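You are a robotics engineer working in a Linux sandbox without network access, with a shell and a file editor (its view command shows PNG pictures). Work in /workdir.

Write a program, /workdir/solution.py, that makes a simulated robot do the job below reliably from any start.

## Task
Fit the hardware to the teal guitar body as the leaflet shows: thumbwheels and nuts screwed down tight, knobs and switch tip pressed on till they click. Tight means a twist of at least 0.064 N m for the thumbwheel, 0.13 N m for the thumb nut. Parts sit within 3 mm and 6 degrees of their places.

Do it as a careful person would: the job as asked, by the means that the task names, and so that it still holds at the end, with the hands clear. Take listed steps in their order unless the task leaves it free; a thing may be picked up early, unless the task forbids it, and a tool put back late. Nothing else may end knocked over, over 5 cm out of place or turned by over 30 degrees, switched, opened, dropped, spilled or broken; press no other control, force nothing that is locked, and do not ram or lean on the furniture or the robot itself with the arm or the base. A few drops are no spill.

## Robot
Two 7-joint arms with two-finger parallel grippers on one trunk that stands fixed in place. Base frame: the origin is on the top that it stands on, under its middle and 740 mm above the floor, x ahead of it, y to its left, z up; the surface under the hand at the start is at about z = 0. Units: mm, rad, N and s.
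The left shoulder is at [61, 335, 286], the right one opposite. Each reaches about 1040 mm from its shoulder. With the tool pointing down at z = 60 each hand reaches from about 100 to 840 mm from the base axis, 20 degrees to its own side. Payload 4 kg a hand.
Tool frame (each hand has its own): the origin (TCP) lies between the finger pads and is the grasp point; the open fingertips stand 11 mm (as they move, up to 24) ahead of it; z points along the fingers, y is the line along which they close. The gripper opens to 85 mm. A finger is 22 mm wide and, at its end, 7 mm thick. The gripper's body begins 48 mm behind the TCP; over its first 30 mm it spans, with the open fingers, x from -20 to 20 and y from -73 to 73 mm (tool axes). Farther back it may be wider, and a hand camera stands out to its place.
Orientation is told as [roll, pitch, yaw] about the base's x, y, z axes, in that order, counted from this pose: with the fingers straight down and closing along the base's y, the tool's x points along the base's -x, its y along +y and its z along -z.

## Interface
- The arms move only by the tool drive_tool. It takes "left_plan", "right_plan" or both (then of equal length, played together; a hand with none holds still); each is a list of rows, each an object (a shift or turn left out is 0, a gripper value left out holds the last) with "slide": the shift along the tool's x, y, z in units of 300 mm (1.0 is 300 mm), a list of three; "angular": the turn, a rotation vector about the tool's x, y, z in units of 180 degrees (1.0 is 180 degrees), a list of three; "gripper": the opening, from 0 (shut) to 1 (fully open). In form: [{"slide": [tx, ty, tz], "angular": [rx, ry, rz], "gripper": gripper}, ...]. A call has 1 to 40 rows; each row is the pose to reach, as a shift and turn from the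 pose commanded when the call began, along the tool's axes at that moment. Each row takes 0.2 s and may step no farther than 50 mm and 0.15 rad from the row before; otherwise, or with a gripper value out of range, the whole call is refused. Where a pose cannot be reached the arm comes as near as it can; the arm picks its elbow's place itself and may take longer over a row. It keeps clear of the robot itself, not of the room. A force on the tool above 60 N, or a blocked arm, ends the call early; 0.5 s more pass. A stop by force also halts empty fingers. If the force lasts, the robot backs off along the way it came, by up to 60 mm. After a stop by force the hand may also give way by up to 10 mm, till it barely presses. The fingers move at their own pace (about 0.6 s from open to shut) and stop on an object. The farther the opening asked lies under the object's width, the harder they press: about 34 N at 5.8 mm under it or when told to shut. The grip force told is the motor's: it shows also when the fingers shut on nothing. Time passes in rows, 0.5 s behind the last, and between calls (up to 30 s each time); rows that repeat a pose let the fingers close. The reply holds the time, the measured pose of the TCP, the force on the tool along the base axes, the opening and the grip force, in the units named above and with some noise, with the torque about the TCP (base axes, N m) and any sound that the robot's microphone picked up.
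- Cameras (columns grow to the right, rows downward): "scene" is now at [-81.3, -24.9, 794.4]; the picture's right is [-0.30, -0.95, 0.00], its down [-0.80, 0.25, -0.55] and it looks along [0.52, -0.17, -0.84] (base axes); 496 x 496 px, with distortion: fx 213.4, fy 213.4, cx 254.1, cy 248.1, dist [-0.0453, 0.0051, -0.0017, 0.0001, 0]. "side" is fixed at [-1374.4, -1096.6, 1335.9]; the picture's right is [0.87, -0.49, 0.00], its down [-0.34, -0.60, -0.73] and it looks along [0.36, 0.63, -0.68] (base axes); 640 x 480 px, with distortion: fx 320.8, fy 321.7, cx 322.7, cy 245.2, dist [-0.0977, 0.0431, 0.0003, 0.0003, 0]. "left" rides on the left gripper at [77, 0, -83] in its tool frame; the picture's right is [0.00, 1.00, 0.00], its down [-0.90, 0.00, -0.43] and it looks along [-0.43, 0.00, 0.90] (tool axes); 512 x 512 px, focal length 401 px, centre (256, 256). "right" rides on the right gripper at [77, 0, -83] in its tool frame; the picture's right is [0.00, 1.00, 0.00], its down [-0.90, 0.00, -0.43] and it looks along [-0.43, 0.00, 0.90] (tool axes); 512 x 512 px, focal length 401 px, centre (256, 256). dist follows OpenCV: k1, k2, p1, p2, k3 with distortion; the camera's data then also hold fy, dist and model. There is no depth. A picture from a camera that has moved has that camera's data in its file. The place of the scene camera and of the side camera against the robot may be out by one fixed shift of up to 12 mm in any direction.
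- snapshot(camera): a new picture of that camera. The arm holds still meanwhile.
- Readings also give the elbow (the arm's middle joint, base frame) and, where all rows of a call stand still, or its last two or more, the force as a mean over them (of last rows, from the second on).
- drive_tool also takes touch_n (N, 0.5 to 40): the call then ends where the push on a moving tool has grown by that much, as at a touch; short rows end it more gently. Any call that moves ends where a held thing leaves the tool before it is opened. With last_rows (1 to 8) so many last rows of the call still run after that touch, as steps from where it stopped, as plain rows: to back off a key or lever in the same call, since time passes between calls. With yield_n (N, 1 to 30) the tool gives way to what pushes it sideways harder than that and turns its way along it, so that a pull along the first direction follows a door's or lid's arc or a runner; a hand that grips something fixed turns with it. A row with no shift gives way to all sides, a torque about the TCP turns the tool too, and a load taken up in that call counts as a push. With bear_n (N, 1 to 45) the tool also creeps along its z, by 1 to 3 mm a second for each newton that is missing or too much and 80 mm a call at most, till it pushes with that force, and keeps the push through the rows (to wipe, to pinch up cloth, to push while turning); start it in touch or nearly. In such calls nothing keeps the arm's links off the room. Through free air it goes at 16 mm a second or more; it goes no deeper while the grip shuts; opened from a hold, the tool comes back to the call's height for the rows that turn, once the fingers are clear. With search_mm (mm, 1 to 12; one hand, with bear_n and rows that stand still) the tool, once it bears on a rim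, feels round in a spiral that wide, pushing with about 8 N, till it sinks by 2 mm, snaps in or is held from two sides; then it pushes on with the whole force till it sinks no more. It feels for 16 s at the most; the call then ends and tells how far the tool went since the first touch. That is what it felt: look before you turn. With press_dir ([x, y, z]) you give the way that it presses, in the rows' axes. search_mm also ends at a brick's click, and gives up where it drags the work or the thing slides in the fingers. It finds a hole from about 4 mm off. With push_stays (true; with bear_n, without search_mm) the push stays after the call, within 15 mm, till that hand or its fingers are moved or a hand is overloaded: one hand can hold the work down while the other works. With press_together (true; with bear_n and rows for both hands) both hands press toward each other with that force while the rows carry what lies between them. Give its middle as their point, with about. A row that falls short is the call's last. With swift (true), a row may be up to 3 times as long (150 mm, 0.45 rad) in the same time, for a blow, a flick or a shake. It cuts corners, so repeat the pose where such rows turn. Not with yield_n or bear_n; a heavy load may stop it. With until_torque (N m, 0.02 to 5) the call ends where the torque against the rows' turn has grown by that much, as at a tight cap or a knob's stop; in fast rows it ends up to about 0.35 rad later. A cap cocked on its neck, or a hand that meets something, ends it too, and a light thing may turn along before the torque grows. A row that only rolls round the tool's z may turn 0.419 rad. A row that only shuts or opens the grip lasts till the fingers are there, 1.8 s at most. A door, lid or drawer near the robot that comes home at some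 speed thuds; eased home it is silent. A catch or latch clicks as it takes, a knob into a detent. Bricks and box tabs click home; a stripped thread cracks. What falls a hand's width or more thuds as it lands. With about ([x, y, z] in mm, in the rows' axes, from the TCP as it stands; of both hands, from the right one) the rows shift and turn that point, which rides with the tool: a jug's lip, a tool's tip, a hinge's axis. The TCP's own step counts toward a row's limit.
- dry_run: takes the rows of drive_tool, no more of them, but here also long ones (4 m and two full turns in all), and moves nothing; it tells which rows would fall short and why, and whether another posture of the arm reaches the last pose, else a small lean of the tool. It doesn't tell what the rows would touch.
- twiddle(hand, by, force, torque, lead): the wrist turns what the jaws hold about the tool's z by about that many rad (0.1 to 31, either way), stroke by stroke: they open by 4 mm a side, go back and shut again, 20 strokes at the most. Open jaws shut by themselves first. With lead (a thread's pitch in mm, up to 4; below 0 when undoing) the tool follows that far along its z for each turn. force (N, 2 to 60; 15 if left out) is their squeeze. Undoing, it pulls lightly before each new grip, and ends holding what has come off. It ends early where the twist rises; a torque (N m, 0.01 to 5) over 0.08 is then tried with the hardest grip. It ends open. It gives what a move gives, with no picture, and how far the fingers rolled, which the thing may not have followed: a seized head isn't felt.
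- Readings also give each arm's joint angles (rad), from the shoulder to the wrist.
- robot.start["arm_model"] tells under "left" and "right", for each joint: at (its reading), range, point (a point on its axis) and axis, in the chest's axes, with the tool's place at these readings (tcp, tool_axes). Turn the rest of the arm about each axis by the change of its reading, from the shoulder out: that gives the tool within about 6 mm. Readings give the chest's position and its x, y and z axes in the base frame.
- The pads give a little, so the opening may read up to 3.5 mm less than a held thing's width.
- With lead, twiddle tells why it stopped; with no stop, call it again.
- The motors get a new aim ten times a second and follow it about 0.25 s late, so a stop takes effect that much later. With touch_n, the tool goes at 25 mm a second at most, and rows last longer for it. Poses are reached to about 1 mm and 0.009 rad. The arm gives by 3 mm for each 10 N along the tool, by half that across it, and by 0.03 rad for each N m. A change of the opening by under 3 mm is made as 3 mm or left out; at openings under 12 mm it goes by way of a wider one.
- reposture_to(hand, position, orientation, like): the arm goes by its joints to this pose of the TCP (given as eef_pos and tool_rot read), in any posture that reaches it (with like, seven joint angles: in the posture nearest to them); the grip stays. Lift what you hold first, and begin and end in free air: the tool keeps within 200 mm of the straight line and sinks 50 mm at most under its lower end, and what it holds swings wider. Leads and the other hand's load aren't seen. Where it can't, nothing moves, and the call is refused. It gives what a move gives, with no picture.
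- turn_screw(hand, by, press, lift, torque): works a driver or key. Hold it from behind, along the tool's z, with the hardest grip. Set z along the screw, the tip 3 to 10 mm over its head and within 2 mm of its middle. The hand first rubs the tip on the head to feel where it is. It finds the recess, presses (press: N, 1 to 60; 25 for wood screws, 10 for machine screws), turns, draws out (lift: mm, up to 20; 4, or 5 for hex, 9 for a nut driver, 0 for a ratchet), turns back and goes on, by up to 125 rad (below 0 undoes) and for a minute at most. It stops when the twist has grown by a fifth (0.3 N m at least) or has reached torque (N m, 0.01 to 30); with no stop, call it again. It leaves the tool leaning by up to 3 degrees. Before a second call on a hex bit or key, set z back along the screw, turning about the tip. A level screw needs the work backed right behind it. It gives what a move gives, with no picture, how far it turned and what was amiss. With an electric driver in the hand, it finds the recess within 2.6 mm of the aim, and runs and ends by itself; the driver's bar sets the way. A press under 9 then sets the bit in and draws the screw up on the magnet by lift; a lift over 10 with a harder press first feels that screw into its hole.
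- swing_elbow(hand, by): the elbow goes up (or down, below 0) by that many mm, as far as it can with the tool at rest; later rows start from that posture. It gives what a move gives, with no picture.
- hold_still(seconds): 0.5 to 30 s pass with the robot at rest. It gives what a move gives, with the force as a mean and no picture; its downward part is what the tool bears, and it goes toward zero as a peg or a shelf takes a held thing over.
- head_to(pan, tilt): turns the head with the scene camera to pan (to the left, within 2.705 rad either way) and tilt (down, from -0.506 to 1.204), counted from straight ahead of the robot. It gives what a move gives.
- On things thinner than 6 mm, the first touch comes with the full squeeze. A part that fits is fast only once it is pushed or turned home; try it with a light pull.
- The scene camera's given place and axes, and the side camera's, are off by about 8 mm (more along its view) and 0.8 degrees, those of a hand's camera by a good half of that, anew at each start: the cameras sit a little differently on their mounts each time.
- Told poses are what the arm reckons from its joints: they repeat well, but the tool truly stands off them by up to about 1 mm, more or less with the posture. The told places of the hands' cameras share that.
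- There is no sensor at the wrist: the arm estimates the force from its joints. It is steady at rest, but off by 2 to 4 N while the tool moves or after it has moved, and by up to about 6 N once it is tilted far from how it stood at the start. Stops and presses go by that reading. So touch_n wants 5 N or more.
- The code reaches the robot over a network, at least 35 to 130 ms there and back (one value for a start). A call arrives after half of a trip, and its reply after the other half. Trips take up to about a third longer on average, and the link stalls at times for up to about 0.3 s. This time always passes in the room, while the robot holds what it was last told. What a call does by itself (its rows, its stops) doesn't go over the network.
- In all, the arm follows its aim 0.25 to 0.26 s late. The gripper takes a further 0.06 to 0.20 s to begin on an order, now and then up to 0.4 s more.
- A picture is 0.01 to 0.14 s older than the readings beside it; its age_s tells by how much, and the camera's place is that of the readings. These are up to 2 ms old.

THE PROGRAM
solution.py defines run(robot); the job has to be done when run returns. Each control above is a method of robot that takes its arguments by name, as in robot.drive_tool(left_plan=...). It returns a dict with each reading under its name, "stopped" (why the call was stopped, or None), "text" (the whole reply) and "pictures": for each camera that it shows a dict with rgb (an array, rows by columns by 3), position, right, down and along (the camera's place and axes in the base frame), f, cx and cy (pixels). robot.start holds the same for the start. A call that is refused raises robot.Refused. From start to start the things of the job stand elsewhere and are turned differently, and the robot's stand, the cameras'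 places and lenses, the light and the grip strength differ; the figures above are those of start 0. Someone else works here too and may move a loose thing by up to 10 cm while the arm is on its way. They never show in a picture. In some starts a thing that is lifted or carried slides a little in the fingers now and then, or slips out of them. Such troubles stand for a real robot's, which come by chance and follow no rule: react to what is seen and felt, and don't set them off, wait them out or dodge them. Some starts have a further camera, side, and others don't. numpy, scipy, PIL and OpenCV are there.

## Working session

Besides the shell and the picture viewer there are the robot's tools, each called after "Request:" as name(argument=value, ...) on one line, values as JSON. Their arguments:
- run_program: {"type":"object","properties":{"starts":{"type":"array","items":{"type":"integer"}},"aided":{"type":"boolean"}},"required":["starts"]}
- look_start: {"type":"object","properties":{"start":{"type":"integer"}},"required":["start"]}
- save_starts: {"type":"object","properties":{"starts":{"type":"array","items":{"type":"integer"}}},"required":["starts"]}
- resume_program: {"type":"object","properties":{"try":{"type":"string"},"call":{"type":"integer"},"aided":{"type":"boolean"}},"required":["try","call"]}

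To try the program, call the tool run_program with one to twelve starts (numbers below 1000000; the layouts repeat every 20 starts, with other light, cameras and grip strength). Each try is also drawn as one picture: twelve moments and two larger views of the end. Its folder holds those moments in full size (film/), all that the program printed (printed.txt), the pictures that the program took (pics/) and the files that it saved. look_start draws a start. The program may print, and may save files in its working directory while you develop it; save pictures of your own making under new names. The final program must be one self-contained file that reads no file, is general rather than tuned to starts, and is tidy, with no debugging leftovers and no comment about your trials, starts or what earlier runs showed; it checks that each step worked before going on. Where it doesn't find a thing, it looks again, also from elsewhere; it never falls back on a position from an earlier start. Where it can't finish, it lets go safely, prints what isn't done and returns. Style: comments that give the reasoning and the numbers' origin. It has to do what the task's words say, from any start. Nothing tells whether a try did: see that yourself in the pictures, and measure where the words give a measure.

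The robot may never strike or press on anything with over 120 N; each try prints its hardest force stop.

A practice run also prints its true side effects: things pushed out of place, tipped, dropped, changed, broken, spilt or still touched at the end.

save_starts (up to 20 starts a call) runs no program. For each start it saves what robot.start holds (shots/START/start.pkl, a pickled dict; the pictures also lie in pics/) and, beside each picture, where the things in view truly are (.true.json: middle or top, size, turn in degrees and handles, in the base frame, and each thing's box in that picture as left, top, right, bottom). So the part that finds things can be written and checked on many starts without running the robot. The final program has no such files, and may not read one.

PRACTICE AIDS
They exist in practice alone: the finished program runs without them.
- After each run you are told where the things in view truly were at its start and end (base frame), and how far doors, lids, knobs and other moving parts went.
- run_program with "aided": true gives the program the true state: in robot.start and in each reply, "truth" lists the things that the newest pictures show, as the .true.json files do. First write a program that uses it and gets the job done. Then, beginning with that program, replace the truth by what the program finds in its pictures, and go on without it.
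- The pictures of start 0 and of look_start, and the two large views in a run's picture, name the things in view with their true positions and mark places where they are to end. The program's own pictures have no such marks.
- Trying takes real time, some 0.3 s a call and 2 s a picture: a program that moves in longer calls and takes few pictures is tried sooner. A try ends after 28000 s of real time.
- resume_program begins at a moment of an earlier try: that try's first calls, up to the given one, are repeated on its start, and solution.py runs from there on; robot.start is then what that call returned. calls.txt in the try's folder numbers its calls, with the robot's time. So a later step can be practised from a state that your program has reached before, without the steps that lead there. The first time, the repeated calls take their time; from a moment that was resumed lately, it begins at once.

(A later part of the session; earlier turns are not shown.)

Request:
run_program(starts=[102,104,107,109,111,117,118,119,101,105,106,112], aided=false)

```text
start 102: the program ran to its end; ended at 5402 s after 3624 calls; force stops 0; side effects: none; picture: runs/025_start102/film.png
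truly, at the start (base frame, mm): tailpiece spacer middle [399.0, 245.0, 6.0], turned 63.0 degrees; guitar bridge middle [379.0, 436.0, 9.0], turned -94.0 degrees; tailpiece middle [405.0, 293.0, 8.0], turned 102.0 degrees; neck pickup middle [254.0, -449.0, 13.0], turned -34.0 degrees; pickup ring middle [598.0, -277.0, 4.0], turned 77.0 degrees; bridge pickup middle [408.0, -387.0, 13.0], turned 27.0 degrees; pickup ring middle [191.0, -336.0, 6.0], turned 41.0 degrees; pickguard middle [483.0, -294.0, 16.0], turned -90.0 degrees; switch ring middle [483.0, -395.0, 16.0], turned -90.0 degrees; thumbwheel middle [465.0, 243.0, 6.0], turned -167.0 degrees; thumb nut middle [560.0, 406.0, 6.0], turned -173.0 degrees; thumb nut middle [141.0, 143.0, 6.0], turned -155.0 degrees; volume knob middle [223.0, 296.0, 10.0], turned 168.0 degrees; volume knob middle [259.0, 344.0, 10.0], turned 88.0 degrees; tone knob middle [327.0, 387.0, 10.0], turned 139.0 degrees; tone knob middle [316.0, 253.0, 10.0], turned 97.0 degrees
truly, at the end (base frame, mm): tailpiece spacer middle [307.0, 103.0, 50.0], turned -85.0 degrees; guitar bridge middle [348.0, 53.0, 59.0], turned -90.0 degrees; tailpiece middle [348.0, 104.0, 60.0], turned 90.0 degrees; neck pickup middle [349.0, -84.0, 45.0], turned 90.0 degrees; pickup ring middle [348.0, 13.0, 50.0], turned -90.0 degrees; bridge pickup middle [349.0, 13.0, 45.0], turned 90.0 degrees; pickup ring middle [349.0, -85.0, 50.0], turned 90.0 degrees; pickguard middle [275.0, -68.0, 54.0], turned -89.0 degrees; switch ring middle [433.0, -139.0, 48.0], turned -41.0 degrees; thumbwheel middle [197.0, 443.0, 6.0], turned -175.0 degrees; thumbwheel middle [311.0, 53.0, 52.0], turned 153.0 degrees; thumb nut middle [389.0, 104.0, 72.0], turned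 123.0 degrees; thumb nut middle [307.0, 103.0, 72.0], turned 150.0 degrees; volume knob middle [223.0, 296.0, 10.0], turned 168.0 degrees; volume knob middle [259.0, 344.0, 10.0], turned 88.0 degrees; tone knob middle [280.0, 160.0, 56.0], turned 121.0 degrees
 looking for it.
Trying again: no hand had room to take a thumbwheel.
The thumbwheel is not at [190. 441.]; looking for it.
The thumbwheel is not at [415. 434.]; looking for it.
Trying again: no hand had room to take a thumbwheel.
The thumbwheel is not at [362. 432.]; looking for it.
Trying again: no hand had room to take a thumbwheel.
Trying again: no hand had room to take a thumbwheel.
Trying again: no hand had room to take a thumbwheel.
Trying again: no hand had room to take a thumbwheel.
Trying again: no hand had room to take a thumbwheel.
Trying again: no hand had room to take a thumbwheel.
Trying again: no hand had room to take a thumbwheel.
Trying again: no hand had room to take a thumbwheel.
Trying again: no hand had room to take a thumbwheel.
gave up no hand had room to take a thumbwheel
Not done: thumbwheel, bridge, spacer, spacer, tailpiece, thumb nut, thumb nut, bridge pickup, neck pickup, pickup ring, pickup ring, pickguard, switch ring, switch tip, tone knob, tone knob, volume knob, volume knob.
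The bridge is not at [378. 436.]; looking for it.
Trying again: no switch tip is to be seen on the bench.
Trying again: no switch tip is to be seen on the bench.
Trying again: no switch tip is to be seen on the bench.
Trying again: no switch tip is to be seen on the bench.
Trying again: no switch tip is to be seen on the bench.
Trying again: no switch tip is to be seen on the bench.
Trying again: no switch tip is to be seen on the bench.
Trying again: no switch tip is to be seen on the bench.
Trying again: no switch tip is to be seen on the bench.
Trying again: no switch tip is to be seen on the bench.
Trying again: no switch tip is to be seen on the bench.
gave up no switch tip is to be seen on the bench
Not done: thumbwheel, switch tip, tone knob, tone knob, volume knob, volume knob.
The volume knob is not at [436. 480.]; looking for it.
Trying again: neither hand gets over the volume knob.
The volume knob is not at [433. 517.]; looking for it.
Trying again: no hand had room to take a volume knob.
The volume knob is not at [399. 463.]; looking for it.
Trying again: no hand had room to take a volume knob.
Trying again: no hand had room to take a volume knob.
Trying again: no hand had room to take a volume knob.
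The volume knob is not at [436. 516.]; looking for it.
Trying again: no hand had room to take a volume knob.
The volume knob is not at [383. 484.]; looking for it.
Stopped time is up
Not done: thumbwheel, switch tip, volume knob, volume knob.

start 104: the program ran to its end; ended at 2423 s after 1405 calls; force stops 0; side effects: none; picture: runs/025_start104/film.png
truly, at the start (base frame, mm): guitar bridge middle [392.0, 194.0, 9.0], turned 16.0 degrees; tailpiece middle [486.0, 157.0, 8.0], turned -110.0 degrees; neck pickup middle [401.0, -399.0, 13.0], turned -123.0 degrees; pickup ring middle [630.0, -420.0, 4.0], turned 160.0 degrees; bridge pickup middle [107.0, -440.0, 11.0], turned 126.0 degrees; pickup ring middle [250.0, -410.0, 6.0], turned 117.0 degrees; pickguard middle [492.0, -400.0, 16.0], turned -90.0 degrees; switch ring middle [493.0, -501.0, 16.0], turned -90.0 degrees; thumbwheel middle [163.0, 140.0, 4.0], turned -162.0 degrees; thumbwheel middle [152.0, -47.0, 4.0], turned -78.0 degrees; thumb nut middle [290.0, 260.0, 8.0], turned 80.0 degrees; thumb nut middle [567.0, 180.0, 6.0], turned 87.0 degrees; volume knob middle [541.0, 289.0, 8.0], turned 21.0 degrees; volume knob middle [445.0, 243.0, 10.0], turned 49.0 degrees; tone knob middle [139.0, 262.0, 8.0], turned 9.0 degrees; tone knob middle [102.0, 128.0, 8.0], turned -38.0 degrees
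truly, at the end (base frame, mm): tailpiece spacer middle [309.0, 4.0, 50.0], turned -38.0 degrees; guitar bridge middle [349.0, -46.0, 63.0], turned -90.0 degrees; tailpiece middle [350.0, 3.0, 60.0], turned 90.0 degrees; neck pickup middle [350.0, -185.0, 45.0], turned -90.0 degrees; pickup ring middle [349.0, -87.0, 50.0], turned -91.0 degrees; bridge pickup middle [350.0, -87.0, 45.0], turned -90.0 degrees; pickup ring middle [349.0, -185.0, 50.0], turned 90.0 degrees; pickguard middle [276.0, -169.0, 54.0], turned -90.0 degrees; switch ring middle [433.0, -240.0, 48.0], turned -43.0 degrees; thumbwheel middle [312.0, -47.0, 52.0], turned -108.0 degrees; thumb nut middle [308.0, 3.0, 72.0], turned 47.0 degrees; thumb nut middle [390.0, 3.0, 72.0], turned -30.0 degrees; volume knob middle [233.0, -25.0, 56.0], turned -40.0 degrees; volume knob middle [251.0, -75.0, 56.0], turned 3.0 degrees; tone knob middle [281.0, 60.0, 56.0], turned 71.0 degrees; tone knob middle [243.0, 25.0, 56.0], turned -65.0 degrees
All parts are fitted.

start 107: the program ran to its end; ended at 2740 s after 2648 calls; force stops 0; side effects: none; picture: runs/025_start107/film.png
truly, at the start (base frame, mm): tailpiece spacer middle [520.0, -122.0, 5.0], turned -101.0 degrees; guitar bridge middle [329.0, -154.0, 9.0], turned -118.0 degrees; tailpiece middle [109.0, -56.0, 6.0], turned -23.0 degrees; neck pickup middle [142.0, -638.0, 11.0], turned 160.0 degrees; pickup ring middle [251.0, -771.0, 6.0], turned 171.0 degrees; bridge pickup middle [409.0, -832.0, 13.0], turned -6.0 degrees; pickup ring middle [391.0, -660.0, 6.0], turned 100.0 degrees; pickguard middle [483.0, -694.0, 16.0], turned -90.0 degrees; switch ring middle [483.0, -795.0, 16.0], turned -90.0 degrees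; thumbwheel middle [469.0, -86.0, 6.0], turned 147.0 degrees; thumbwheel middle [509.0, -48.0, 6.0], turned -86.0 degrees; thumb nut middle [239.0, -46.0, 8.0], turned -97.0 degrees; thumb nut middle [330.0, 40.0, 8.0], turned 85.0 degrees; volume knob middle [450.0, -164.0, 10.0], turned 64.0 degrees; volume knob middle [117.0, -227.0, 8.0], turned 146.0 degrees; tone knob middle [567.0, 12.0, 8.0], turned 107.0 degrees
truly, at the end (base frame, mm): tailpiece spacer middle [389.0, -297.0, 50.0], turned 156.0 degrees; guitar bridge middle [349.0, -347.0, 63.0], turned -90.0 degrees; tailpiece middle [348.0, -297.0, 60.0], turned -90.0 degrees; neck pickup middle [349.0, -484.0, 45.0], turned -90.0 degrees; pickup ring middle [349.0, -484.0, 50.0], turned -90.0 degrees; bridge pickup middle [349.0, -388.0, 45.0], turned -90.0 degrees; pickup ring middle [348.0, -388.0, 50.0], turned 90.0 degrees; pickguard middle [276.0, -469.0, 54.0], turned -89.0 degrees; switch ring middle [434.0, -539.0, 48.0], turned -75.0 degrees; thumbwheel middle [311.0, -347.0, 52.0], turned 122.0 degrees; thumbwheel middle [385.0, -347.0, 52.0], turned -154.0 degrees; thumb nut middle [307.0, -297.0, 72.0], turned -132.0 degrees; thumb nut middle [389.0, -297.0, 72.0], turned -44.0 degrees; volume knob middle [250.0, -375.0, 56.0], turned 49.0 degrees; volume knob middle [232.0, -325.0, 56.0], turned 160.0 degrees; tone knob middle [242.0, -275.0, 56.0], turned 63.0 degrees
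The thumbwheel is not at [508. -48.]; looking for it.
Trying again: the right arm was stopped on its way: stopped in row 14 (right hand): the held thing left the tool; the commanded pose is now the measured one.
Trying again: the right arm was stopped on its way: stopped in row 6 (right hand): the held thing left the tool; the commanded pose is now the measured one.
Trying again: the right arm was stopped on its way: stopped in row 13 (right hand): the held thing left the tool; the commanded pose is now the measured one.
Trying again: the left arm was stopped on its way: a row was out of reach.
Trying again: the right arm has no free way to [288. -37.  66.].
Trying again: the right arm has no free way to [288. -37.  66.].
Trying again: the right arm has no free way to [288. -37.  66.].
All parts are fitted.

start 109: the program ran to its end; ended at 2694 s after 1554 calls; force stops 0; side effects: none; picture: runs/025_start109/film.png
truly, at the start (base frame, mm): tailpiece spacer middle [374.0, 312.0, 6.0], turned -125.0 degrees; guitar bridge middle [326.0, 237.0, 9.0], turned -77.0 degrees; tailpiece middle [483.0, 271.0, 8.0], turned 79.0 degrees; neck pickup middle [205.0, -269.0, 13.0], turned -49.0 degrees; pickup ring middle [519.0, -474.0, 5.0], turned -125.0 degrees; bridge pickup middle [185.0, -444.0, 13.0], turned 75.0 degrees; pickup ring middle [379.0, -344.0, 6.0], turned 144.0 degrees; pickguard middle [536.0, -291.0, 15.0], turned -117.0 degrees; switch ring middle [490.0, -380.0, 17.0], turned -117.0 degrees; thumbwheel middle [264.0, 439.0, 6.0], turned -25.0 degrees; thumbwheel middle [282.0, 312.0, 6.0], turned -109.0 degrees; thumb nut middle [212.0, 379.0, 8.0], turned -142.0 degrees; thumb nut middle [449.0, 444.0, 8.0], turned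 3.0 degrees; volume knob middle [551.0, 362.0, 8.0], turned -132.0 degrees; volume knob middle [512.0, 419.0, 10.0], turned 102.0 degrees; tone knob middle [107.0, 213.0, 8.0], turned -19.0 degrees
truly, at the end (base frame, mm): tailpiece spacer middle [308.0, 104.0, 50.0], turned -127.0 degrees; guitar bridge middle [349.0, 54.0, 63.0], turned -90.0 degrees; tailpiece middle [349.0, 103.0, 60.0], turned 90.0 degrees; neck pickup middle [349.0, -85.0, 45.0], turned -90.0 degrees; pickup ring middle [349.0, 13.0, 50.0], turned -89.0 degrees; bridge pickup middle [349.0, 13.0, 45.0], turned -90.0 degrees; pickup ring middle [349.0, -85.0, 50.0], turned 90.0 degrees; pickguard middle [275.0, -69.0, 54.0], turned -90.0 degrees; switch ring middle [433.0, -140.0, 48.0], turned -86.0 degrees; thumbwheel middle [311.0, 54.0, 52.0], turned -123.0 degrees; thumb nut middle [307.0, 104.0, 72.0], turned -152.0 degrees; volume knob middle [250.0, 25.0, 56.0], turned 169.0 degrees; volume knob middle [232.0, 75.0, 56.0], turned 26.0 degrees; tone knob middle [280.0, 160.0, 56.0], turned 56.0 degrees; tone knob middle [242.0, 125.0, 56.0], turned 139.0 degrees; valve cage middle [301.0, 750.0, 114.0], turned -90.0 degrees
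The thumb nut is not at [210. 379.]; looking for it.
Trying again: the right arm was stopped: stopped in row 3 (right hand): the held thing left the tool; the commanded pose is now the measured one.
All parts are fitted.

start 111: the program ran to its end; ended at 2662 s after 1557 calls; force stops 0; side effects: none; picture: runs/025_start111/film.png
truly, at the start (base frame, mm): tailpiece spacer middle [83.0, 119.0, 4.0], turned -153.0 degrees; guitar bridge middle [506.0, 425.0, 8.0], turned -29.0 degrees; tailpiece middle [291.0, 275.0, 8.0], turned -95.0 degrees; neck pickup middle [286.0, -471.0, 13.0], turned -143.0 degrees; pickup ring middle [407.0, -304.0, 6.0], turned -81.0 degrees; bridge pickup middle [127.0, -248.0, 11.0], turned 177.0 degrees; pickup ring middle [570.0, -424.0, 4.0], turned -32.0 degrees; pickguard middle [388.0, -416.0, 16.0], turned -69.0 degrees; switch ring middle [424.0, -510.0, 16.0], turned -69.0 degrees; thumbwheel middle [221.0, 376.0, 6.0], turned -37.0 degrees; thumb nut middle [451.0, 224.0, 8.0], turned -70.0 degrees; thumb nut middle [573.0, 235.0, 6.0], turned -111.0 degrees; volume knob middle [397.0, 290.0, 10.0], turned -12.0 degrees; volume knob middle [524.0, 276.0, 9.0], turned 33.0 degrees; tone knob middle [485.0, 337.0, 10.0], turned -91.0 degrees; tone knob middle [349.0, 342.0, 10.0], turned -26.0 degrees
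truly, at the end (base frame, mm): guitar bridge middle [349.0, 3.0, 63.0], turned 90.0 degrees; tailpiece middle [349.0, 53.0, 60.0], turned -91.0 degrees; neck pickup middle [350.0, -134.0, 45.0], turned -90.0 degrees; pickup ring middle [350.0, -135.0, 50.0], turned -90.0 degrees; bridge pickup middle [349.0, -39.0, 45.0], turned 91.0 degrees; pickup ring middle [350.0, -38.0, 50.0], turned 91.0 degrees; pickguard middle [276.0, -119.0, 54.0], turned -90.0 degrees; switch ring middle [434.0, -190.0, 48.0], turned -8.0 degrees; thumbwheel middle [312.0, 3.0, 52.0], turned -21.0 degrees; thumb nut middle [308.0, 53.0, 72.0], turned -90.0 degrees; thumb nut middle [390.0, 53.0, 72.0], turned -160.0 degrees; volume knob middle [251.0, -25.0, 56.0], turned -75.0 degrees; volume knob middle [233.0, 25.0, 56.0], turned -88.0 degrees; tone knob middle [243.0, 75.0, 56.0], turned -151.0 degrees; tone knob middle [281.0, 110.0, 56.0], turned -101.0 degrees; valve cage middle [301.0, 700.0, 114.0], turned -90.0 degrees
Trying again: the fingers shut to 0 mm on a pickup ring of 10 mm.
Trying again: neither hand gets over the switch tip.
All parts are fitted.

start 117: the program ran to its end; ended at 3658 s after 2030 calls; force stops 0; side effects: none; picture: runs/025_start117/film.png
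truly, at the start (base frame, mm): tailpiece spacer middle [215.0, 373.0, 6.0], turned 94.0 degrees; tailpiece spacer middle [311.0, 428.0, 6.0], turned -143.0 degrees; guitar bridge middle [177.0, 434.0, 8.0], turned 46.0 degrees; tailpiece middle [392.0, 333.0, 8.0], turned -84.0 degrees; neck pickup middle [490.0, -368.0, 12.0], turned 79.0 degrees; pickup ring middle [629.0, -284.0, 4.0], turned -5.0 degrees; bridge pickup middle [295.0, -365.0, 12.0], turned 83.0 degrees; pickup ring middle [225.0, -226.0, 6.0], turned -36.0 degrees; pickguard middle [442.0, -194.0, 16.0], turned -69.0 degrees; switch ring middle [477.0, -288.0, 16.0], turned -69.0 degrees; thumbwheel middle [136.0, 295.0, 4.0], turned -35.0 degrees; thumbwheel middle [351.0, 494.0, 6.0], turned -100.0 degrees; thumb nut middle [302.0, 347.0, 8.0], turned 58.0 degrees; thumb nut middle [427.0, 455.0, 8.0], turned -91.0 degrees; volume knob middle [522.0, 498.0, 9.0], turned 57.0 degrees; volume knob middle [372.0, 427.0, 10.0], turned -117.0 degrees
truly, at the end (base frame, mm): tailpiece spacer middle [308.0, 204.0, 50.0], turned 65.0 degrees; guitar bridge middle [348.0, 153.0, 63.0], turned 90.0 degrees; tailpiece middle [349.0, 203.0, 60.0], turned -90.0 degrees; neck pickup middle [348.0, 16.0, 45.0], turned 90.0 degrees; pickup ring middle [349.0, 16.0, 50.0], turned -90.0 degrees; bridge pickup middle [348.0, 113.0, 45.0], turned 90.0 degrees; pickup ring middle [349.0, 112.0, 50.0], turned -90.0 degrees; pickguard middle [276.0, 31.0, 54.0], turned -90.0 degrees; switch ring middle [433.0, -40.0, 48.0], turned -20.0 degrees; thumbwheel middle [311.0, 153.0, 52.0], turned -156.0 degrees; thumb nut middle [389.0, 203.0, 72.0], turned 18.0 degrees; thumb nut middle [307.0, 203.0, 72.0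], turned -163.0 degrees; volume knob middle [251.0, 125.0, 56.0], turned 71.0 degrees; volume knob middle [232.0, 175.0, 56.0], turned 176.0 degrees; tone knob middle [280.0, 260.0, 56.0], turned 165.0 degrees; tone knob middle [242.0, 225.0, 56.0], turned -122.0 degrees
Trying again: the right arm was stopped on its way: stopped in row 7 (right hand): the held thing left the tool; the commanded pose is now the measured one.
Trying again: the tone knob cannot be brought to its seat in this grip.
Trying again: the tone knob cannot be brought to its seat in this grip.
Trying again: the left arm was stopped on its way: stopped in row 8 (left hand): the held thing left the tool; the commanded pose is now the measured one.
All parts are fitted.

start 118: the program ran to its end; ended at 2498 s after 1471 calls; force stops 0; side effects: none; picture: runs/025_start118/film.png
truly, at the start (base frame, mm): guitar bridge middle [363.0, 239.0, 9.0], turned 3.0 degrees; tailpiece middle [82.0, 167.0, 6.0], turned 50.0 degrees; neck pickup middle [352.0, -534.0, 13.0], turned -122.0 degrees; pickup ring middle [211.0, -359.0, 6.0], turned 99.0 degrees; bridge pickup middle [328.0, -355.0, 13.0], turned 25.0 degrees; pickup ring middle [546.0, -573.0, 5.0], turned -112.0 degrees; pickguard middle [505.0, -389.0, 16.0], turned -98.0 degrees; switch ring middle [490.0, -489.0, 16.0], turned -98.0 degrees; thumbwheel middle [520.0, 252.0, 6.0], turned 64.0 degrees; thumbwheel middle [510.0, 142.0, 6.0], turned -26.0 degrees; thumb nut middle [202.0, 217.0, 8.0], turned 2.0 degrees; thumb nut middle [412.0, 321.0, 8.0], turned -84.0 degrees; volume knob middle [244.0, 166.0, 10.0], turned 93.0 degrees; volume knob middle [337.0, 328.0, 10.0], turned -156.0 degrees;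 tone knob middle [148.0, 283.0, 8.0], turned -174.0 degrees; tone knob middle [435.0, 195.0, 10.0], turned 89.0 degrees
truly, at the end (base frame, mm): tailpiece spacer middle [307.0, 4.0, 50.0], turned -136.0 degrees; guitar bridge middle [348.0, -46.0, 63.0], turned -90.0 degrees; tailpiece middle [348.0, 3.0, 60.0], turned -90.0 degrees; neck pickup middle [349.0, -185.0, 45.0], turned -90.0 degrees; pickup ring middle [349.0, -184.0, 50.0], turned 90.0 degrees; bridge pickup middle [349.0, -87.0, 45.0], turned 90.0 degrees; pickup ring middle [349.0, -87.0, 50.0], turned 91.0 degrees; pickguard middle [276.0, -168.0, 54.0], turned -90.0 degrees; switch ring middle [433.0, -239.0, 48.0], turned -53.0 degrees; thumbwheel middle [312.0, -47.0, 52.0], turned -21.0 degrees; thumb nut middle [307.0, 3.0, 72.0], turned -26.0 degrees; volume knob middle [251.0, -75.0, 56.0], turned 77.0 degrees; volume knob middle [233.0, -25.0, 56.0], turned -172.0 degrees; tone knob middle [280.0, 60.0, 56.0], turned -108.0 degrees; tone knob middle [242.0, 25.0, 56.0], turned 88.0 degrees; valve cage middle [301.0, 650.0, 114.0], turned -90.0 degrees
The bridge is not at [363. 240.]; looking for it.
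All parts are fitted.

start 119: the program ran to its end; ended at 2673 s after 1591 calls; force stops 0; side effects: none; picture: runs/025_start119/film.png
truly, at the start (base frame, mm): tailpiece spacer middle [322.0, 413.0, 6.0], turned 132.0 degrees; tailpiece middle [335.0, 329.0, 8.0], turned -13.0 degrees; neck pickup middle [339.0, -289.0, 13.0], turned -5.0 degrees; pickup ring middle [523.0, -410.0, 4.0], turned -94.0 degrees; bridge pickup middle [140.0, -228.0, 13.0], turned -49.0 degrees; pickup ring middle [593.0, -262.0, 4.0], turned -118.0 degrees; pickguard middle [411.0, -230.0, 16.0], turned -91.0 degrees; switch ring middle [409.0, -331.0, 16.0], turned -91.0 degrees; thumbwheel middle [476.0, 341.0, 4.0], turned -77.0 degrees; thumbwheel middle [399.0, 450.0, 6.0], turned 97.0 degrees; thumb nut middle [428.0, 383.0, 8.0], turned 44.0 degrees; thumb nut middle [229.0, 350.0, 8.0], turned 3.0 degrees; volume knob middle [397.0, 285.0, 10.0], turned 29.0 degrees; volume knob middle [2.0, 196.0, 8.0], turned 30.0 degrees; tone knob middle [199.0, 405.0, 10.0], turned 120.0 degrees; tone knob middle [512.0, 424.0, 8.0], turned -148.0 degrees
truly, at the end (base frame, mm): tailpiece spacer middle [257.0, 153.0, 50.0], turned 112.0 degrees; guitar bridge middle [298.0, 103.0, 63.0], turned 90.0 degrees; tailpiece middle [298.0, 153.0, 60.0], turned -90.0 degrees; neck pickup middle [299.0, -35.0, 45.0], turned 90.0 degrees; pickup ring middle [298.0, 62.0, 50.0], turned 90.0 degrees; bridge pickup middle [298.0, 62.0, 45.0], turned -90.0 degrees; pickup ring middle [300.0, -35.0, 50.0], turned -90.0 degrees; pickguard middle [225.0, -19.0, 54.0], turned -90.0 degrees; switch ring middle [383.0, -89.0, 48.0], turned -61.0 degrees; thumb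 nut middle [339.0, 153.0, 72.0], turned -29.0 degrees; thumb nut middle [257.0, 153.0, 72.0], turned -11.0 degrees; volume knob middle [182.0, 125.0, 56.0], turned 48.0 degrees; volume knob middle [200.0, 75.0, 56.0], turned -15.0 degrees; tone knob middle [230.0, 210.0, 56.0], turned 106.0 degrees; tone knob middle [192.0, 175.0, 56.0], turned 152.0 degrees; valve cage middle [251.0, 800.0, 114.0], turned -90.0 degrees
Trying again: the left arm was stopped on its way: stopped in row 5 (left hand): the held thing left the tool; the commanded pose is now the measured one.
Trying again: the right arm was stopped on its way: stopped in row 12 (right hand): the held thing left the tool; the commanded pose is now the measured one.
All parts are fitted.

start 101: the program ran to its end; ended at 2865 s after 1541 calls; force stops 0; side effects: none; picture: runs/025_start101/film.png
truly, at the start (base frame, mm): tailpiece spacer middle [337.0, 274.0, 6.0], turned -114.0 degrees; guitar bridge middle [440.0, 170.0, 9.0], turned -109.0 degrees; tailpiece middle [203.0, 175.0, 8.0], turned 172.0 degrees; neck pickup middle [271.0, -475.0, 13.0], turned -104.0 degrees; pickup ring middle [291.0, -402.0, 6.0], turned -90.0 degrees; bridge pickup middle [92.0, -441.0, 11.0], turned -162.0 degrees; pickup ring middle [573.0, -462.0, 4.0], turned 19.0 degrees; pickguard middle [416.0, -463.0, 16.0], turned -99.0 degrees; thumbwheel middle [325.0, 233.0, 6.0], turned -139.0 degrees; thumbwheel middle [349.0, 329.0, 6.0], turned 127.0 degrees; thumb nut middle [587.0, 180.0, 6.0], turned -2.0 degrees; thumb nut middle [522.0, 266.0, 7.0], turned 39.0 degrees; volume knob middle [354.0, 149.0, 10.0], turned -90.0 degrees; volume knob middle [260.0, 329.0, 10.0], turned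 -27.0 degrees; tone knob middle [269.0, 277.0, 10.0], turned 88.0 degrees; tone knob middle [414.0, 256.0, 10.0], turned 14.0 degrees
truly, at the end (base frame, mm): tailpiece spacer middle [307.0, 3.0, 50.0], turned 82.0 degrees; guitar bridge middle [348.0, -46.0, 63.0], turned -90.0 degrees; tailpiece middle [348.0, 3.0, 60.0], turned 90.0 degrees; neck pickup middle [349.0, -184.0, 45.0], turned -90.0 degrees; pickup ring middle [349.0, -184.0, 50.0], turned -90.0 degrees; bridge pickup middle [347.0, -88.0, 45.0], turned -90.0 degrees; pickup ring middle [347.0, -87.0, 50.0], turned 90.0 degrees; pickguard middle [274.0, -169.0, 54.0], turned -90.0 degrees; switch ring middle [433.0, -239.0, 48.0], turned -39.0 degrees; thumbwheel middle [311.0, -47.0, 52.0], turned -154.0 degrees; thumbwheel middle [385.0, -46.0, 52.0], turned 127.0 degrees; thumb nut middle [389.0, 4.0, 72.0], turned -114.0 degrees; thumb nut middle [307.0, 3.0, 72.0], turned -2.0 degrees; volume knob middle [250.0, -75.0, 56.0], turned -90.0 degrees; volume knob middle [232.0, -25.0, 56.0], turned -56.0 degrees; tone knob middle [242.0, 25.0, 56.0], turned 89.0 degrees
The neck pickup is not at [ 271. -476.]; looking for it.
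All parts are fitted.

start 105: the program ran to its end; ended at 2460 s after 1412 calls; force stops 0; side effects: none; picture: runs/025_start105/film.png
truly, at the start (base frame, mm): tailpiece spacer middle [423.0, 336.0, 6.0], turned -27.0 degrees; guitar bridge middle [349.0, 248.0, 9.0], turned -101.0 degrees; tailpiece middle [505.0, 240.0, 8.0], turned 97.0 degrees; neck pickup middle [147.0, -251.0, 11.0], turned -176.0 degrees; pickup ring middle [292.0, -249.0, 6.0], turned -90.0 degrees; bridge pickup middle [309.0, -338.0, 13.0], turned 129.0 degrees; pickup ring middle [598.0, -279.0, 4.0], turned -78.0 degrees; pickguard middle [472.0, -322.0, 16.0], turned -91.0 degrees; switch ring middle [470.0, -423.0, 16.0], turned -91.0 degrees; thumbwheel middle [574.0, 285.0, 4.0], turned -30.0 degrees; thumbwheel middle [422.0, 226.0, 6.0], turned 94.0 degrees; thumb nut middle [429.0, 375.0, 8.0], turned 84.0 degrees; thumb nut middle [290.0, 418.0, 8.0], turned 108.0 degrees; volume knob middle [104.0, 241.0, 8.0], turned -114.0 degrees; volume knob middle [524.0, 369.0, 9.0], turned 124.0 degrees; tone knob middle [486.0, 422.0, 10.0], turned -61.0 degrees
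truly, at the end (base frame, mm): tailpiece spacer middle [308.0, 104.0, 50.0], turned 110.0 degrees; guitar bridge middle [349.0, 54.0, 63.0], turned -90.0 degrees; tailpiece middle [348.0, 104.0, 60.0], turned 90.0 degrees; neck pickup middle [349.0, -85.0, 45.0], turned 90.0 degrees; pickup ring middle [348.0, 13.0, 50.0], turned -90.0 degrees; bridge pickup middle [348.0, 13.0, 45.0], turned 90.0 degrees; pickup ring middle [349.0, -84.0, 50.0], turned 90.0 degrees; pickguard middle [275.0, -69.0, 54.0], turned -90.0 degrees; switch ring middle [433.0, -139.0, 48.0], turned -46.0 degrees; thumbwheel middle [312.0, 54.0, 52.0], turned -102.0 degrees; thumb nut middle [307.0, 104.0, 72.0], turned 20.0 degrees; thumb nut middle [389.0, 104.0, 72.0], turned 74.0 degrees; volume knob middle [232.0, 75.0, 56.0], turned -22.0 degrees; volume knob middle [251.0, 25.0, 56.0], turned 60.0 degrees; tone knob middle [242.0, 125.0, 56.0], turned -121.0 degrees; tone knob middle [280.0, 161.0, 56.0], turned 70.0 degrees
Trying again: neither hand gets over the switch tip.
All parts are fitted.

start 106: the program ran to its end; ended at 3248 s after 1988 calls; force stops 0; side effects: none; picture: runs/025_start106/film.png
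truly, at the start (base frame, mm): tailpiece spacer middle [477.0, 304.0, 6.0], turned -16.0 degrees; guitar bridge middle [146.0, 124.0, 7.0], turned 162.0 degrees; tailpiece middle [629.0, 220.0, 6.0], turned 177.0 degrees; neck pickup middle [249.0, -378.0, 13.0], turned -168.0 degrees; pickup ring middle [415.0, -386.0, 6.0], turned 55.0 degrees; bridge pickup middle [269.0, -528.0, 13.0], turned 71.0 degrees; pickup ring middle [426.0, -499.0, 6.0], turned 170.0 degrees; pickguard middle [578.0, -402.0, 14.0], turned -111.0 degrees; switch ring middle [541.0, -496.0, 14.0], turned -111.0 degrees; thumbwheel middle [521.0, 226.0, 5.0], turned 116.0 degrees; thumbwheel middle [360.0, 128.0, 6.0], turned 178.0 degrees; thumb nut middle [168.0, 254.0, 6.0], turned -7.0 degrees; thumb nut middle [511.0, 160.0, 8.0], turned -17.0 degrees; volume knob middle [238.0, 218.0, 10.0], turned -73.0 degrees; volume knob middle [328.0, 288.0, 10.0], turned 162.0 degrees; tone knob middle [205.0, 141.0, 10.0], turned 98.0 degrees
truly, at the end (base frame, mm): guitar bridge middle [348.0, -46.0, 63.0], turned 90.0 degrees; tailpiece middle [349.0, 3.0, 60.0], turned 90.0 degrees; neck pickup middle [349.0, -185.0, 45.0], turned -90.0 degrees; pickup ring middle [350.0, -184.0, 50.0], turned 90.0 degrees; bridge pickup middle [349.0, -88.0, 45.0], turned -90.0 degrees; pickup ring middle [350.0, -87.0, 50.0], turned -90.0 degrees; pickguard middle [275.0, -169.0, 54.0], turned -90.0 degrees; switch ring middle [433.0, -239.0, 48.0], turned -66.0 degrees; thumbwheel middle [386.0, -46.0, 52.0], turned 107.0 degrees; thumb nut middle [389.0, 4.0, 72.0], turned 3.0 degrees; thumb nut middle [307.0, 3.0, 72.0], turned 8.0 degrees; volume knob middle [251.0, -75.0, 56.0], turned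 -88.0 degrees; volume knob middle [232.0, -25.0, 56.0], turned 163.0 degrees; tone knob middle [242.0, 25.0, 56.0], turned 83.0 degrees; tone knob middle [280.0, 60.0, 56.0], turned -15.0 degrees; valve cage middle [301.0, 650.0, 114.0], turned -90.0 degrees
Trying again: the left arm was stopped on its way: stopped in row 15 (left hand): the held thing left the tool; the commanded pose is now the measured one.
The switch tip is not at [399. 335.]; looking for it.
Trying again: the switch tip has left the fingers.
Trying again: neither hand gets over the switch tip.
The switch tip is not at [ 523. -226.]; looking for it.
Trying again: no hand had room to take a switch tip.
Trying again: neither hand gets over the switch tip.
The switch tip is not at [ 523. -225.]; looking for it.
Trying again: no switch tip is to be seen on the bench.
Trying again: neither hand gets over the switch tip.
The switch tip is not at [ 523. -226.]; looking for it.
Trying again: no hand had room to take a switch tip.
Trying again: neither hand gets over the switch tip.
The switch tip is not at [ 523. -225.]; looking for it.
Trying again: no switch tip is to be seen on the bench.
Trying again: neither hand gets over the switch tip.
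The switch tip is not at [ 523. -226.]; looking for it.
Trying again: no hand had room to take a switch tip.
gave up neither hand gets over the switch tip
Not done: switch tip, tone knob, tone knob, volume knob, volume knob.
Not done: switch tip.

start 112: the program ran to its end; ended at 2667 s after 1535 calls; force stops 0; side effects: none; picture: runs/025_start112/film.png
truly, at the start (base frame, mm): tailpiece spacer middle [375.0, 14.0, 6.0], turned 137.0 degrees; tailpiece spacer middle [78.0, -55.0, 4.0], turned 8.0 degrees; guitar bridge middle [281.0, 57.0, 9.0], turned -91.0 degrees; tailpiece middle [74.0, 126.0, 6.0], turned 47.0 degrees; neck pickup middle [274.0, -695.0, 13.0], turned -165.0 degrees; pickup ring middle [101.0, -580.0, 5.0], turned 58.0 degrees; bridge pickup middle [282.0, -574.0, 13.0], turned -36.0 degrees; pickup ring middle [578.0, -583.0, 4.0], turned 33.0 degrees; pickguard middle [412.0, -600.0, 16.0], turned -113.0 degrees; switch ring middle [373.0, -694.0, 16.0], turned -113.0 degrees; thumbwheel middle [334.0, -22.0, 6.0], turned 32.0 degrees; thumbwheel middle [15.0, -77.0, 4.0], turned -105.0 degrees; thumb nut middle [335.0, 128.0, 8.0], turned -153.0 degrees; thumb nut middle [192.0, 96.0, 8.0], turned 70.0 degrees; volume knob middle [423.0, -18.0, 10.0], turned -175.0 degrees; volume knob middle [409.0, 98.0, 10.0], turned -135.0 degrees
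truly, at the end (base frame, mm): tailpiece spacer middle [257.0, -148.0, 50.0], turned 108.0 degrees; guitar bridge middle [299.0, -197.0, 63.0], turned -90.0 degrees; tailpiece middle [299.0, -147.0, 60.0], turned -90.0 degrees; neck pickup middle [299.0, -335.0, 45.0], turned -90.0 degrees; pickup ring middle [300.0, -335.0, 50.0], turned 90.0 degrees; bridge pickup middle [299.0, -239.0, 45.0], turned 91.0 degrees; pickup ring middle [300.0, -239.0, 50.0], turned -89.0 degrees; pickguard middle [226.0, -319.0, 54.0], turned -90.0 degrees; switch ring middle [383.0, -391.0, 48.0], turned -83.0 degrees; thumbwheel middle [262.0, -197.0, 52.0], turned 50.0 degrees; thumb nut middle [340.0, -147.0, 72.0], turned 165.0 degrees; thumb nut middle [258.0, -147.0, 72.0], turned 19.0 degrees; volume knob middle [183.0, -175.0, 56.0], turned -177.0 degrees; volume knob middle [201.0, -225.0, 56.0], turned 179.0 degrees; tone knob middle [231.0, -90.0, 56.0], turned -138.0 degrees; tone knob middle [193.0, -125.0, 56.0], turned -105.0 degrees
The bridge is not at [281.  57.]; looking for it.
All parts are fitted.
```

```bash
cd /workdir; F='dry run|touch_n|by way of|swing_elbow|held |body off| above | eased |twiddle'; grep -v -E "$F" runs/025_start102/log.txt | head -110 | cut -c1-190
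```

```text
   160 #25 calibrated right [-1.3   5.26  3.6 ] [-0.06 -0.48  0.32] [348.21  12.34  47.18] -90.06 0.92 8
   225 #33 calibrated left [ 0.6  -2.49 10.1 ] [-0.16  0.15  0.07] [348.46  12.01  45.53] -90.0 0.95 8
   225 #33 found pickup ring [ 596.58 -275.76    4.  ] 1.35   0.98
   225 #33 found pickguard [ 483.16 -294.17   15.5 ] -1.57   0.97
   225 #33 found thumb nut [558.24 405.75   6.  ] -0.0   0.96
   225 #33 found thumbwheel [463.07 243.51   6.  ] -0.0   0.94
   225 #33 found pickup ring [ 188.05 -334.9     6.  ] 0.72   0.93
   225 #33 found thumb nut [138.67 141.66   6.  ] 0.0   0.93
   225 #33 found tailpiece [403.99 292.9    8.  ] 1.78   0.93
   225 #33 found bridge pickup [ 407.5  -385.15   13.  ] 0.48   0.93
   225 #33 found spacer [207.45 252.94   6.  ] -0.0   0.9
   225 #33 found bridge [377.72 436.27   6.5 ] 1.51   0.89
   225 #33 found switch ring [ 482.32 -392.89   15.5 ] 0.0   0.89
   225 #33 found thumbwheel [189.91 441.66   6.  ] -0.0   0.88
   225 #33 found spacer [396.18 246.29   6.  ] 0.0   0.87
   225 #33 found neck pickup [ 251.08 -449.72   13.  ] 2.55   0.83
   225 #33 found tone knob [315.45 253.79  10.  ] -0.0   0.82
   225 #33 found tone knob [325.41 385.16  10.  ] 0.0   0.8
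   225 #33 found volume knob [382.75 483.67   8.  ] -0.0   0.44
   225 #33 found volume knob [435.97 479.54   8.  ] 0.0   0.43
   225 #33 --- thumbwheel [-41. -37.   2.]
   225 #33 move thumbwheel left cost 1.13 w 19.16 lean 0.0 from [463.07 243.51   6.  ] to [311.46  53.02  47.53]
   269 #35 loose thumbwheel at [464.98 242.97   5.88] off [ 1.9  -0.54 -0.12] -0.0 match 0.76 paint 1.0
   273 #35 down -0.36 [ 0.32 -0.07 -0.36] lift 0.4
   277 #35 shut 18.4 of 19.16 moved [ 0.32 -0.07 -0.36] lift 0.2
   297 #37 lowered [  0.03   0.31 -12.53] 0.55 depth 12.53 force [0.  2.8 1.7] lift 0.3
   307 #39 seat thumbwheel off [ 0.18 -0.07  4.92] angle 0.0 match [0.74 0.66]
   307 #39 --- thumbwheel [-41. -37.   2.]
   317 #41 seat thumbwheel off [ 0.02 -0.17  4.45] angle 0.0 match [0.73 0.68]
   552 #43 seat thumbwheel off [-0.26  0.07 -0.85] angle 0.0 match [0.73 0.68]
   552 #43 --- thumbwheel [-41.  37.   2.]
   604 #50 seek thumbwheel [(0.86, 190.0, 441.0, 5.0, 0), (0.75, 192.0, 442.0, 8.0, 0), (0.47, 358.0, 440.0, 12.0, 123)]
   604 #50 found thumbwheel [190.41 441.21   6.  ] -0.0   0.86
   604 #50 TROUBLE no hand had room to take a thumbwheel
   610 #50 --- thumbwheel [-41.  37.   2.]
   647 #50 shoved thumbwheel from [162.83 436.79  29.03] by [64. -0.  0.] went [11.97 -0.89 -2.13]
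   671 #52 seek thumbwheel [(0.43, 415.0, 433.0, 5.0, 0), (0.36, 341.0, 437.0, 5.0, 0), (0.34, 417.0, 435.0, 8.0, 21)]
   694 #56 seek thumbwheel [(0.44, 415.0, 433.0, 6.0, 0), (0.43, 415.0, 434.0, 6.0, 0), (0.37, 342.0, 438.0, 6.0, 0)]
   728 #60 seek thumbwheel [(0.45, 415.0, 434.0, 6.0, 0), (0.45, 415.0, 434.0, 6.0, 0), (0.43, 540.0, -165.0, 11.0, 90)]
   758 #64 seek thumbwheel [(0.46, 387.0, 438.0, 11.0, 90), (0.45, 415.0, 434.0, 6.0, 0), (0.45, 415.0, 434.0, 6.0, 0)]
   786 #68 seek thumbwheel [(0.46, 415.0, 434.0, 6.0, 0), (0.46, 415.0, 434.0, 6.0, 0), (0.45, 415.0, 434.0, 6.0, 0)]
   819 #72 seek thumbwheel [(0.45, 415.0, 434.0, 6.0, 0), (0.45, 415.0, 434.0, 6.0, 0), (0.45, 415.0, 434.0, 6.0, 0)]
   819 #72 found thumbwheel [415.02 433.9    6.  ] -0.0   0.45
   819 #72 --- thumbwheel [-41.  37.   2.]
   877 #79 loose thumbwheel at [415.59 433.77   6.08] off [ 0.57 -0.13  0.08] -0.0 match 0.25 paint 1.0
   889 #81 seek thumbwheel [(0.67, 362.0, 432.0, 5.0, 0), (0.55, 365.0, 434.0, 9.0, 31), (0.52, 289.0, 436.0, 5.0, 0)]
   889 #81 found thumbwheel [362.28 431.94   6.  ] 0.0   0.67
   889 #81 TROUBLE no hand had room to take a thumbwheel
   894 #81 --- thumbwheel [-41.  37.   2.]
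   933 #88 loose thumbwheel at [362.7  432.17   5.99] off [ 0.42  0.23 -0.01] -0.0 match 0.44 paint 1.0
   946 #90 seek thumbwheel [(0.59, 362.0, 432.0, 5.0, 0), (0.49, 364.0, 433.0, 7.0, 29), (0.48, 289.0, 436.0, 5.0, 0)]
   946 #90 found thumbwheel [361.81 432.25   6.  ] 0.0   0.59
   946 #90 TROUBLE no hand had room to take a thumbwheel
   950 #90 --- thumbwheel [-41.  37.   2.]
   992 #97 loose thumbwheel at [363.62 432.57   5.72] off [ 1.81  0.32 -0.28] 0.0 match 0.46 paint 1.0
   992 #97 TROUBLE no hand had room to take a thumbwheel
   998 #97 --- thumbwheel [-41.  37.   2.]
  1041 #104 loose thumbwheel at [362.55 432.14   5.37] off [-1.08 -0.43 -0.36] 0.0 match 0.46 paint 1.0
  1041 #104 TROUBLE no hand had room to take a thumbwheel
  1047 #104 --- thumbwheel [-41.  37.   2.]
  1094 #111 loose thumbwheel at [363.12 432.8    4.6 ] off [ 0.58  0.66 -0.77] 0.0 match 0.43 paint 1.0
  1094 #111 TROUBLE no hand had room to take a thumbwheel
  1100 #111 --- thumbwheel [-41.  37.   2.]
  1149 #118 loose thumbwheel at [363.23 432.62   5.59] off [ 0.1  -0.19  1.  ] 0.0 match 0.46 paint 1.0
  1149 #118 TROUBLE no hand had room to take a thumbwheel
  1155 #118 --- thumbwheel [-41.  37.   2.]
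  1204 #125 loose thumbwheel at [363.42 432.45   5.36] off [ 0.19 -0.17 -0.24] 0.0 match 0.44 paint 1.0
  1204 #125 TROUBLE no hand had room to take a thumbwheel
  1210 #125 --- thumbwheel [-41.  37.   2.]
  1259 #132 loose thumbwheel at [362.81 431.96   6.02] off [-0.61 -0.48  0.66] 0.0 match 0.45 paint 1.0
  1259 #132 TROUBLE no hand had room to take a thumbwheel
  1265 #132 --- thumbwheel [-41.  37.   2.]
  1317 #139 loose thumbwheel at [363.54 432.06   6.  ] off [ 0.74  0.09 -0.02] -0.0 match 0.45 paint 1.0
  1317 #139 TROUBLE no hand had room to take a thumbwheel
  1323 #139 --- thumbwheel [-41.  37.   2.]
  1376 #146 loose thumbwheel at [363.48 431.68   6.37] off [-0.07 -0.38  0.37] -0.0 match 0.44 paint 1.0
  1376 #146 TROUBLE no hand had room to take a thumbwheel
  1383 #146 --- thumbwheel [-41.  37.   2.]
  1436 #153       wider [-0.4  -1.83 -0.27] [-14.09   2.74   0.23] [0.38 0.48] [0.45 0.55]
  1436 #153 loose thumbwheel at [363.25 431.41   5.7 ] off [-0.41 -1.24 -0.54] -0.0 match 0.5 paint 1.0
  1436 #153 TROUBLE no hand had room to take a thumbwheel
  1436 #153 GAVE UP Traceback (most recent call last):
  File "solution.py", line 2720, in run
    if gave < 4: fitter.fit(kind, seat)
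                 ~~~~~~~~~~^^^^^^^^^^^^
  File "solution.py", line 2642, in fit
    self.step_towards(kind, seat)
    ~~~~~~~~~~~~~~~~~^^^^^^^^^^^^
  File "solution.py", line 2609, in step_towards
    raise Trouble(f'no hand had room to take a {kind.name}')
<run_path>.Trouble: no hand had room to take a thumbwheel

  1442 #153 --- bridge [-41.   0.  10.]
  1442 #153 move bridge left cost 4.79 w 14.0 lean -0.6 from [377.72 436.27   6.5 ] to [252.   328.01   2.  ]
  1458 #155       wider [-1.18  3.68  6.52] [-14.26  -7.18   0.79] [0.29 0.28] [0.27 0.46]
  1458 #155 loose bridge at [365.66 431.97  11.72] off [-11.49  -5.39   5.39] 0.01 match 0.36 paint 1.0
  1471 #157 seek bridge [(0.82, 325.0, 434.0, 6.0, 0), (0.72, 325.0, 434.0, 5.0, 0), (0.66, 327.0, 437.0, 7.0, 90)]
  1471 #157 found bridge [325.49 433.98   6.5 ] 1.52   0.82
  1471 #157 --- bridge [-41.   0.  10.]
  1471 #157 move bridge left cost 3.98 w 14.0 lean -0.45 from [325.49 433.98   6.5 ] to [347.99  53.05  55.52]
  1490 #159 loose bridge at [326.1  433.98   5.4 ] off [ 0.61 -0.01 -1.1 ] -0.0 match 0.74 paint 1.0
  1494 #159 down 0.74 [-0.21  0.28  0.74] lift 0.0
  1497 #159 shut 14.0 of 14.0 moved [0.29 0.38 0.64] lift 0.0
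  1515 #161 lowered [  0.08  -0.51 -10.72] 0.28 depth 10.65 force [-0.3  2.   2.3] lift 1.4
  1528 #163       wider [-0.16 -0.69 -0.86] [-0.69  6.77 -0.34] [0.45 0.56] [0.78 0.74]
  1528 #163 seat bridge off [-0.41  3.49 -1.  ] angle 0.2 match [0.35 0.58]
  1528 #163 --- bridge [-41.   0.  10.]
  1541 #165       wider [ 0.76  1.29 -3.45] [2.31 7.51 0.98] [0.59 0.48] [0.64 0.85]
  1541 #165 seat bridge off [-0.83 -0.83 -1.  ] angle 0.9 match [0.59 0.5 ]
  1541 #165 --- spacer [-91. -41.   0.]
```

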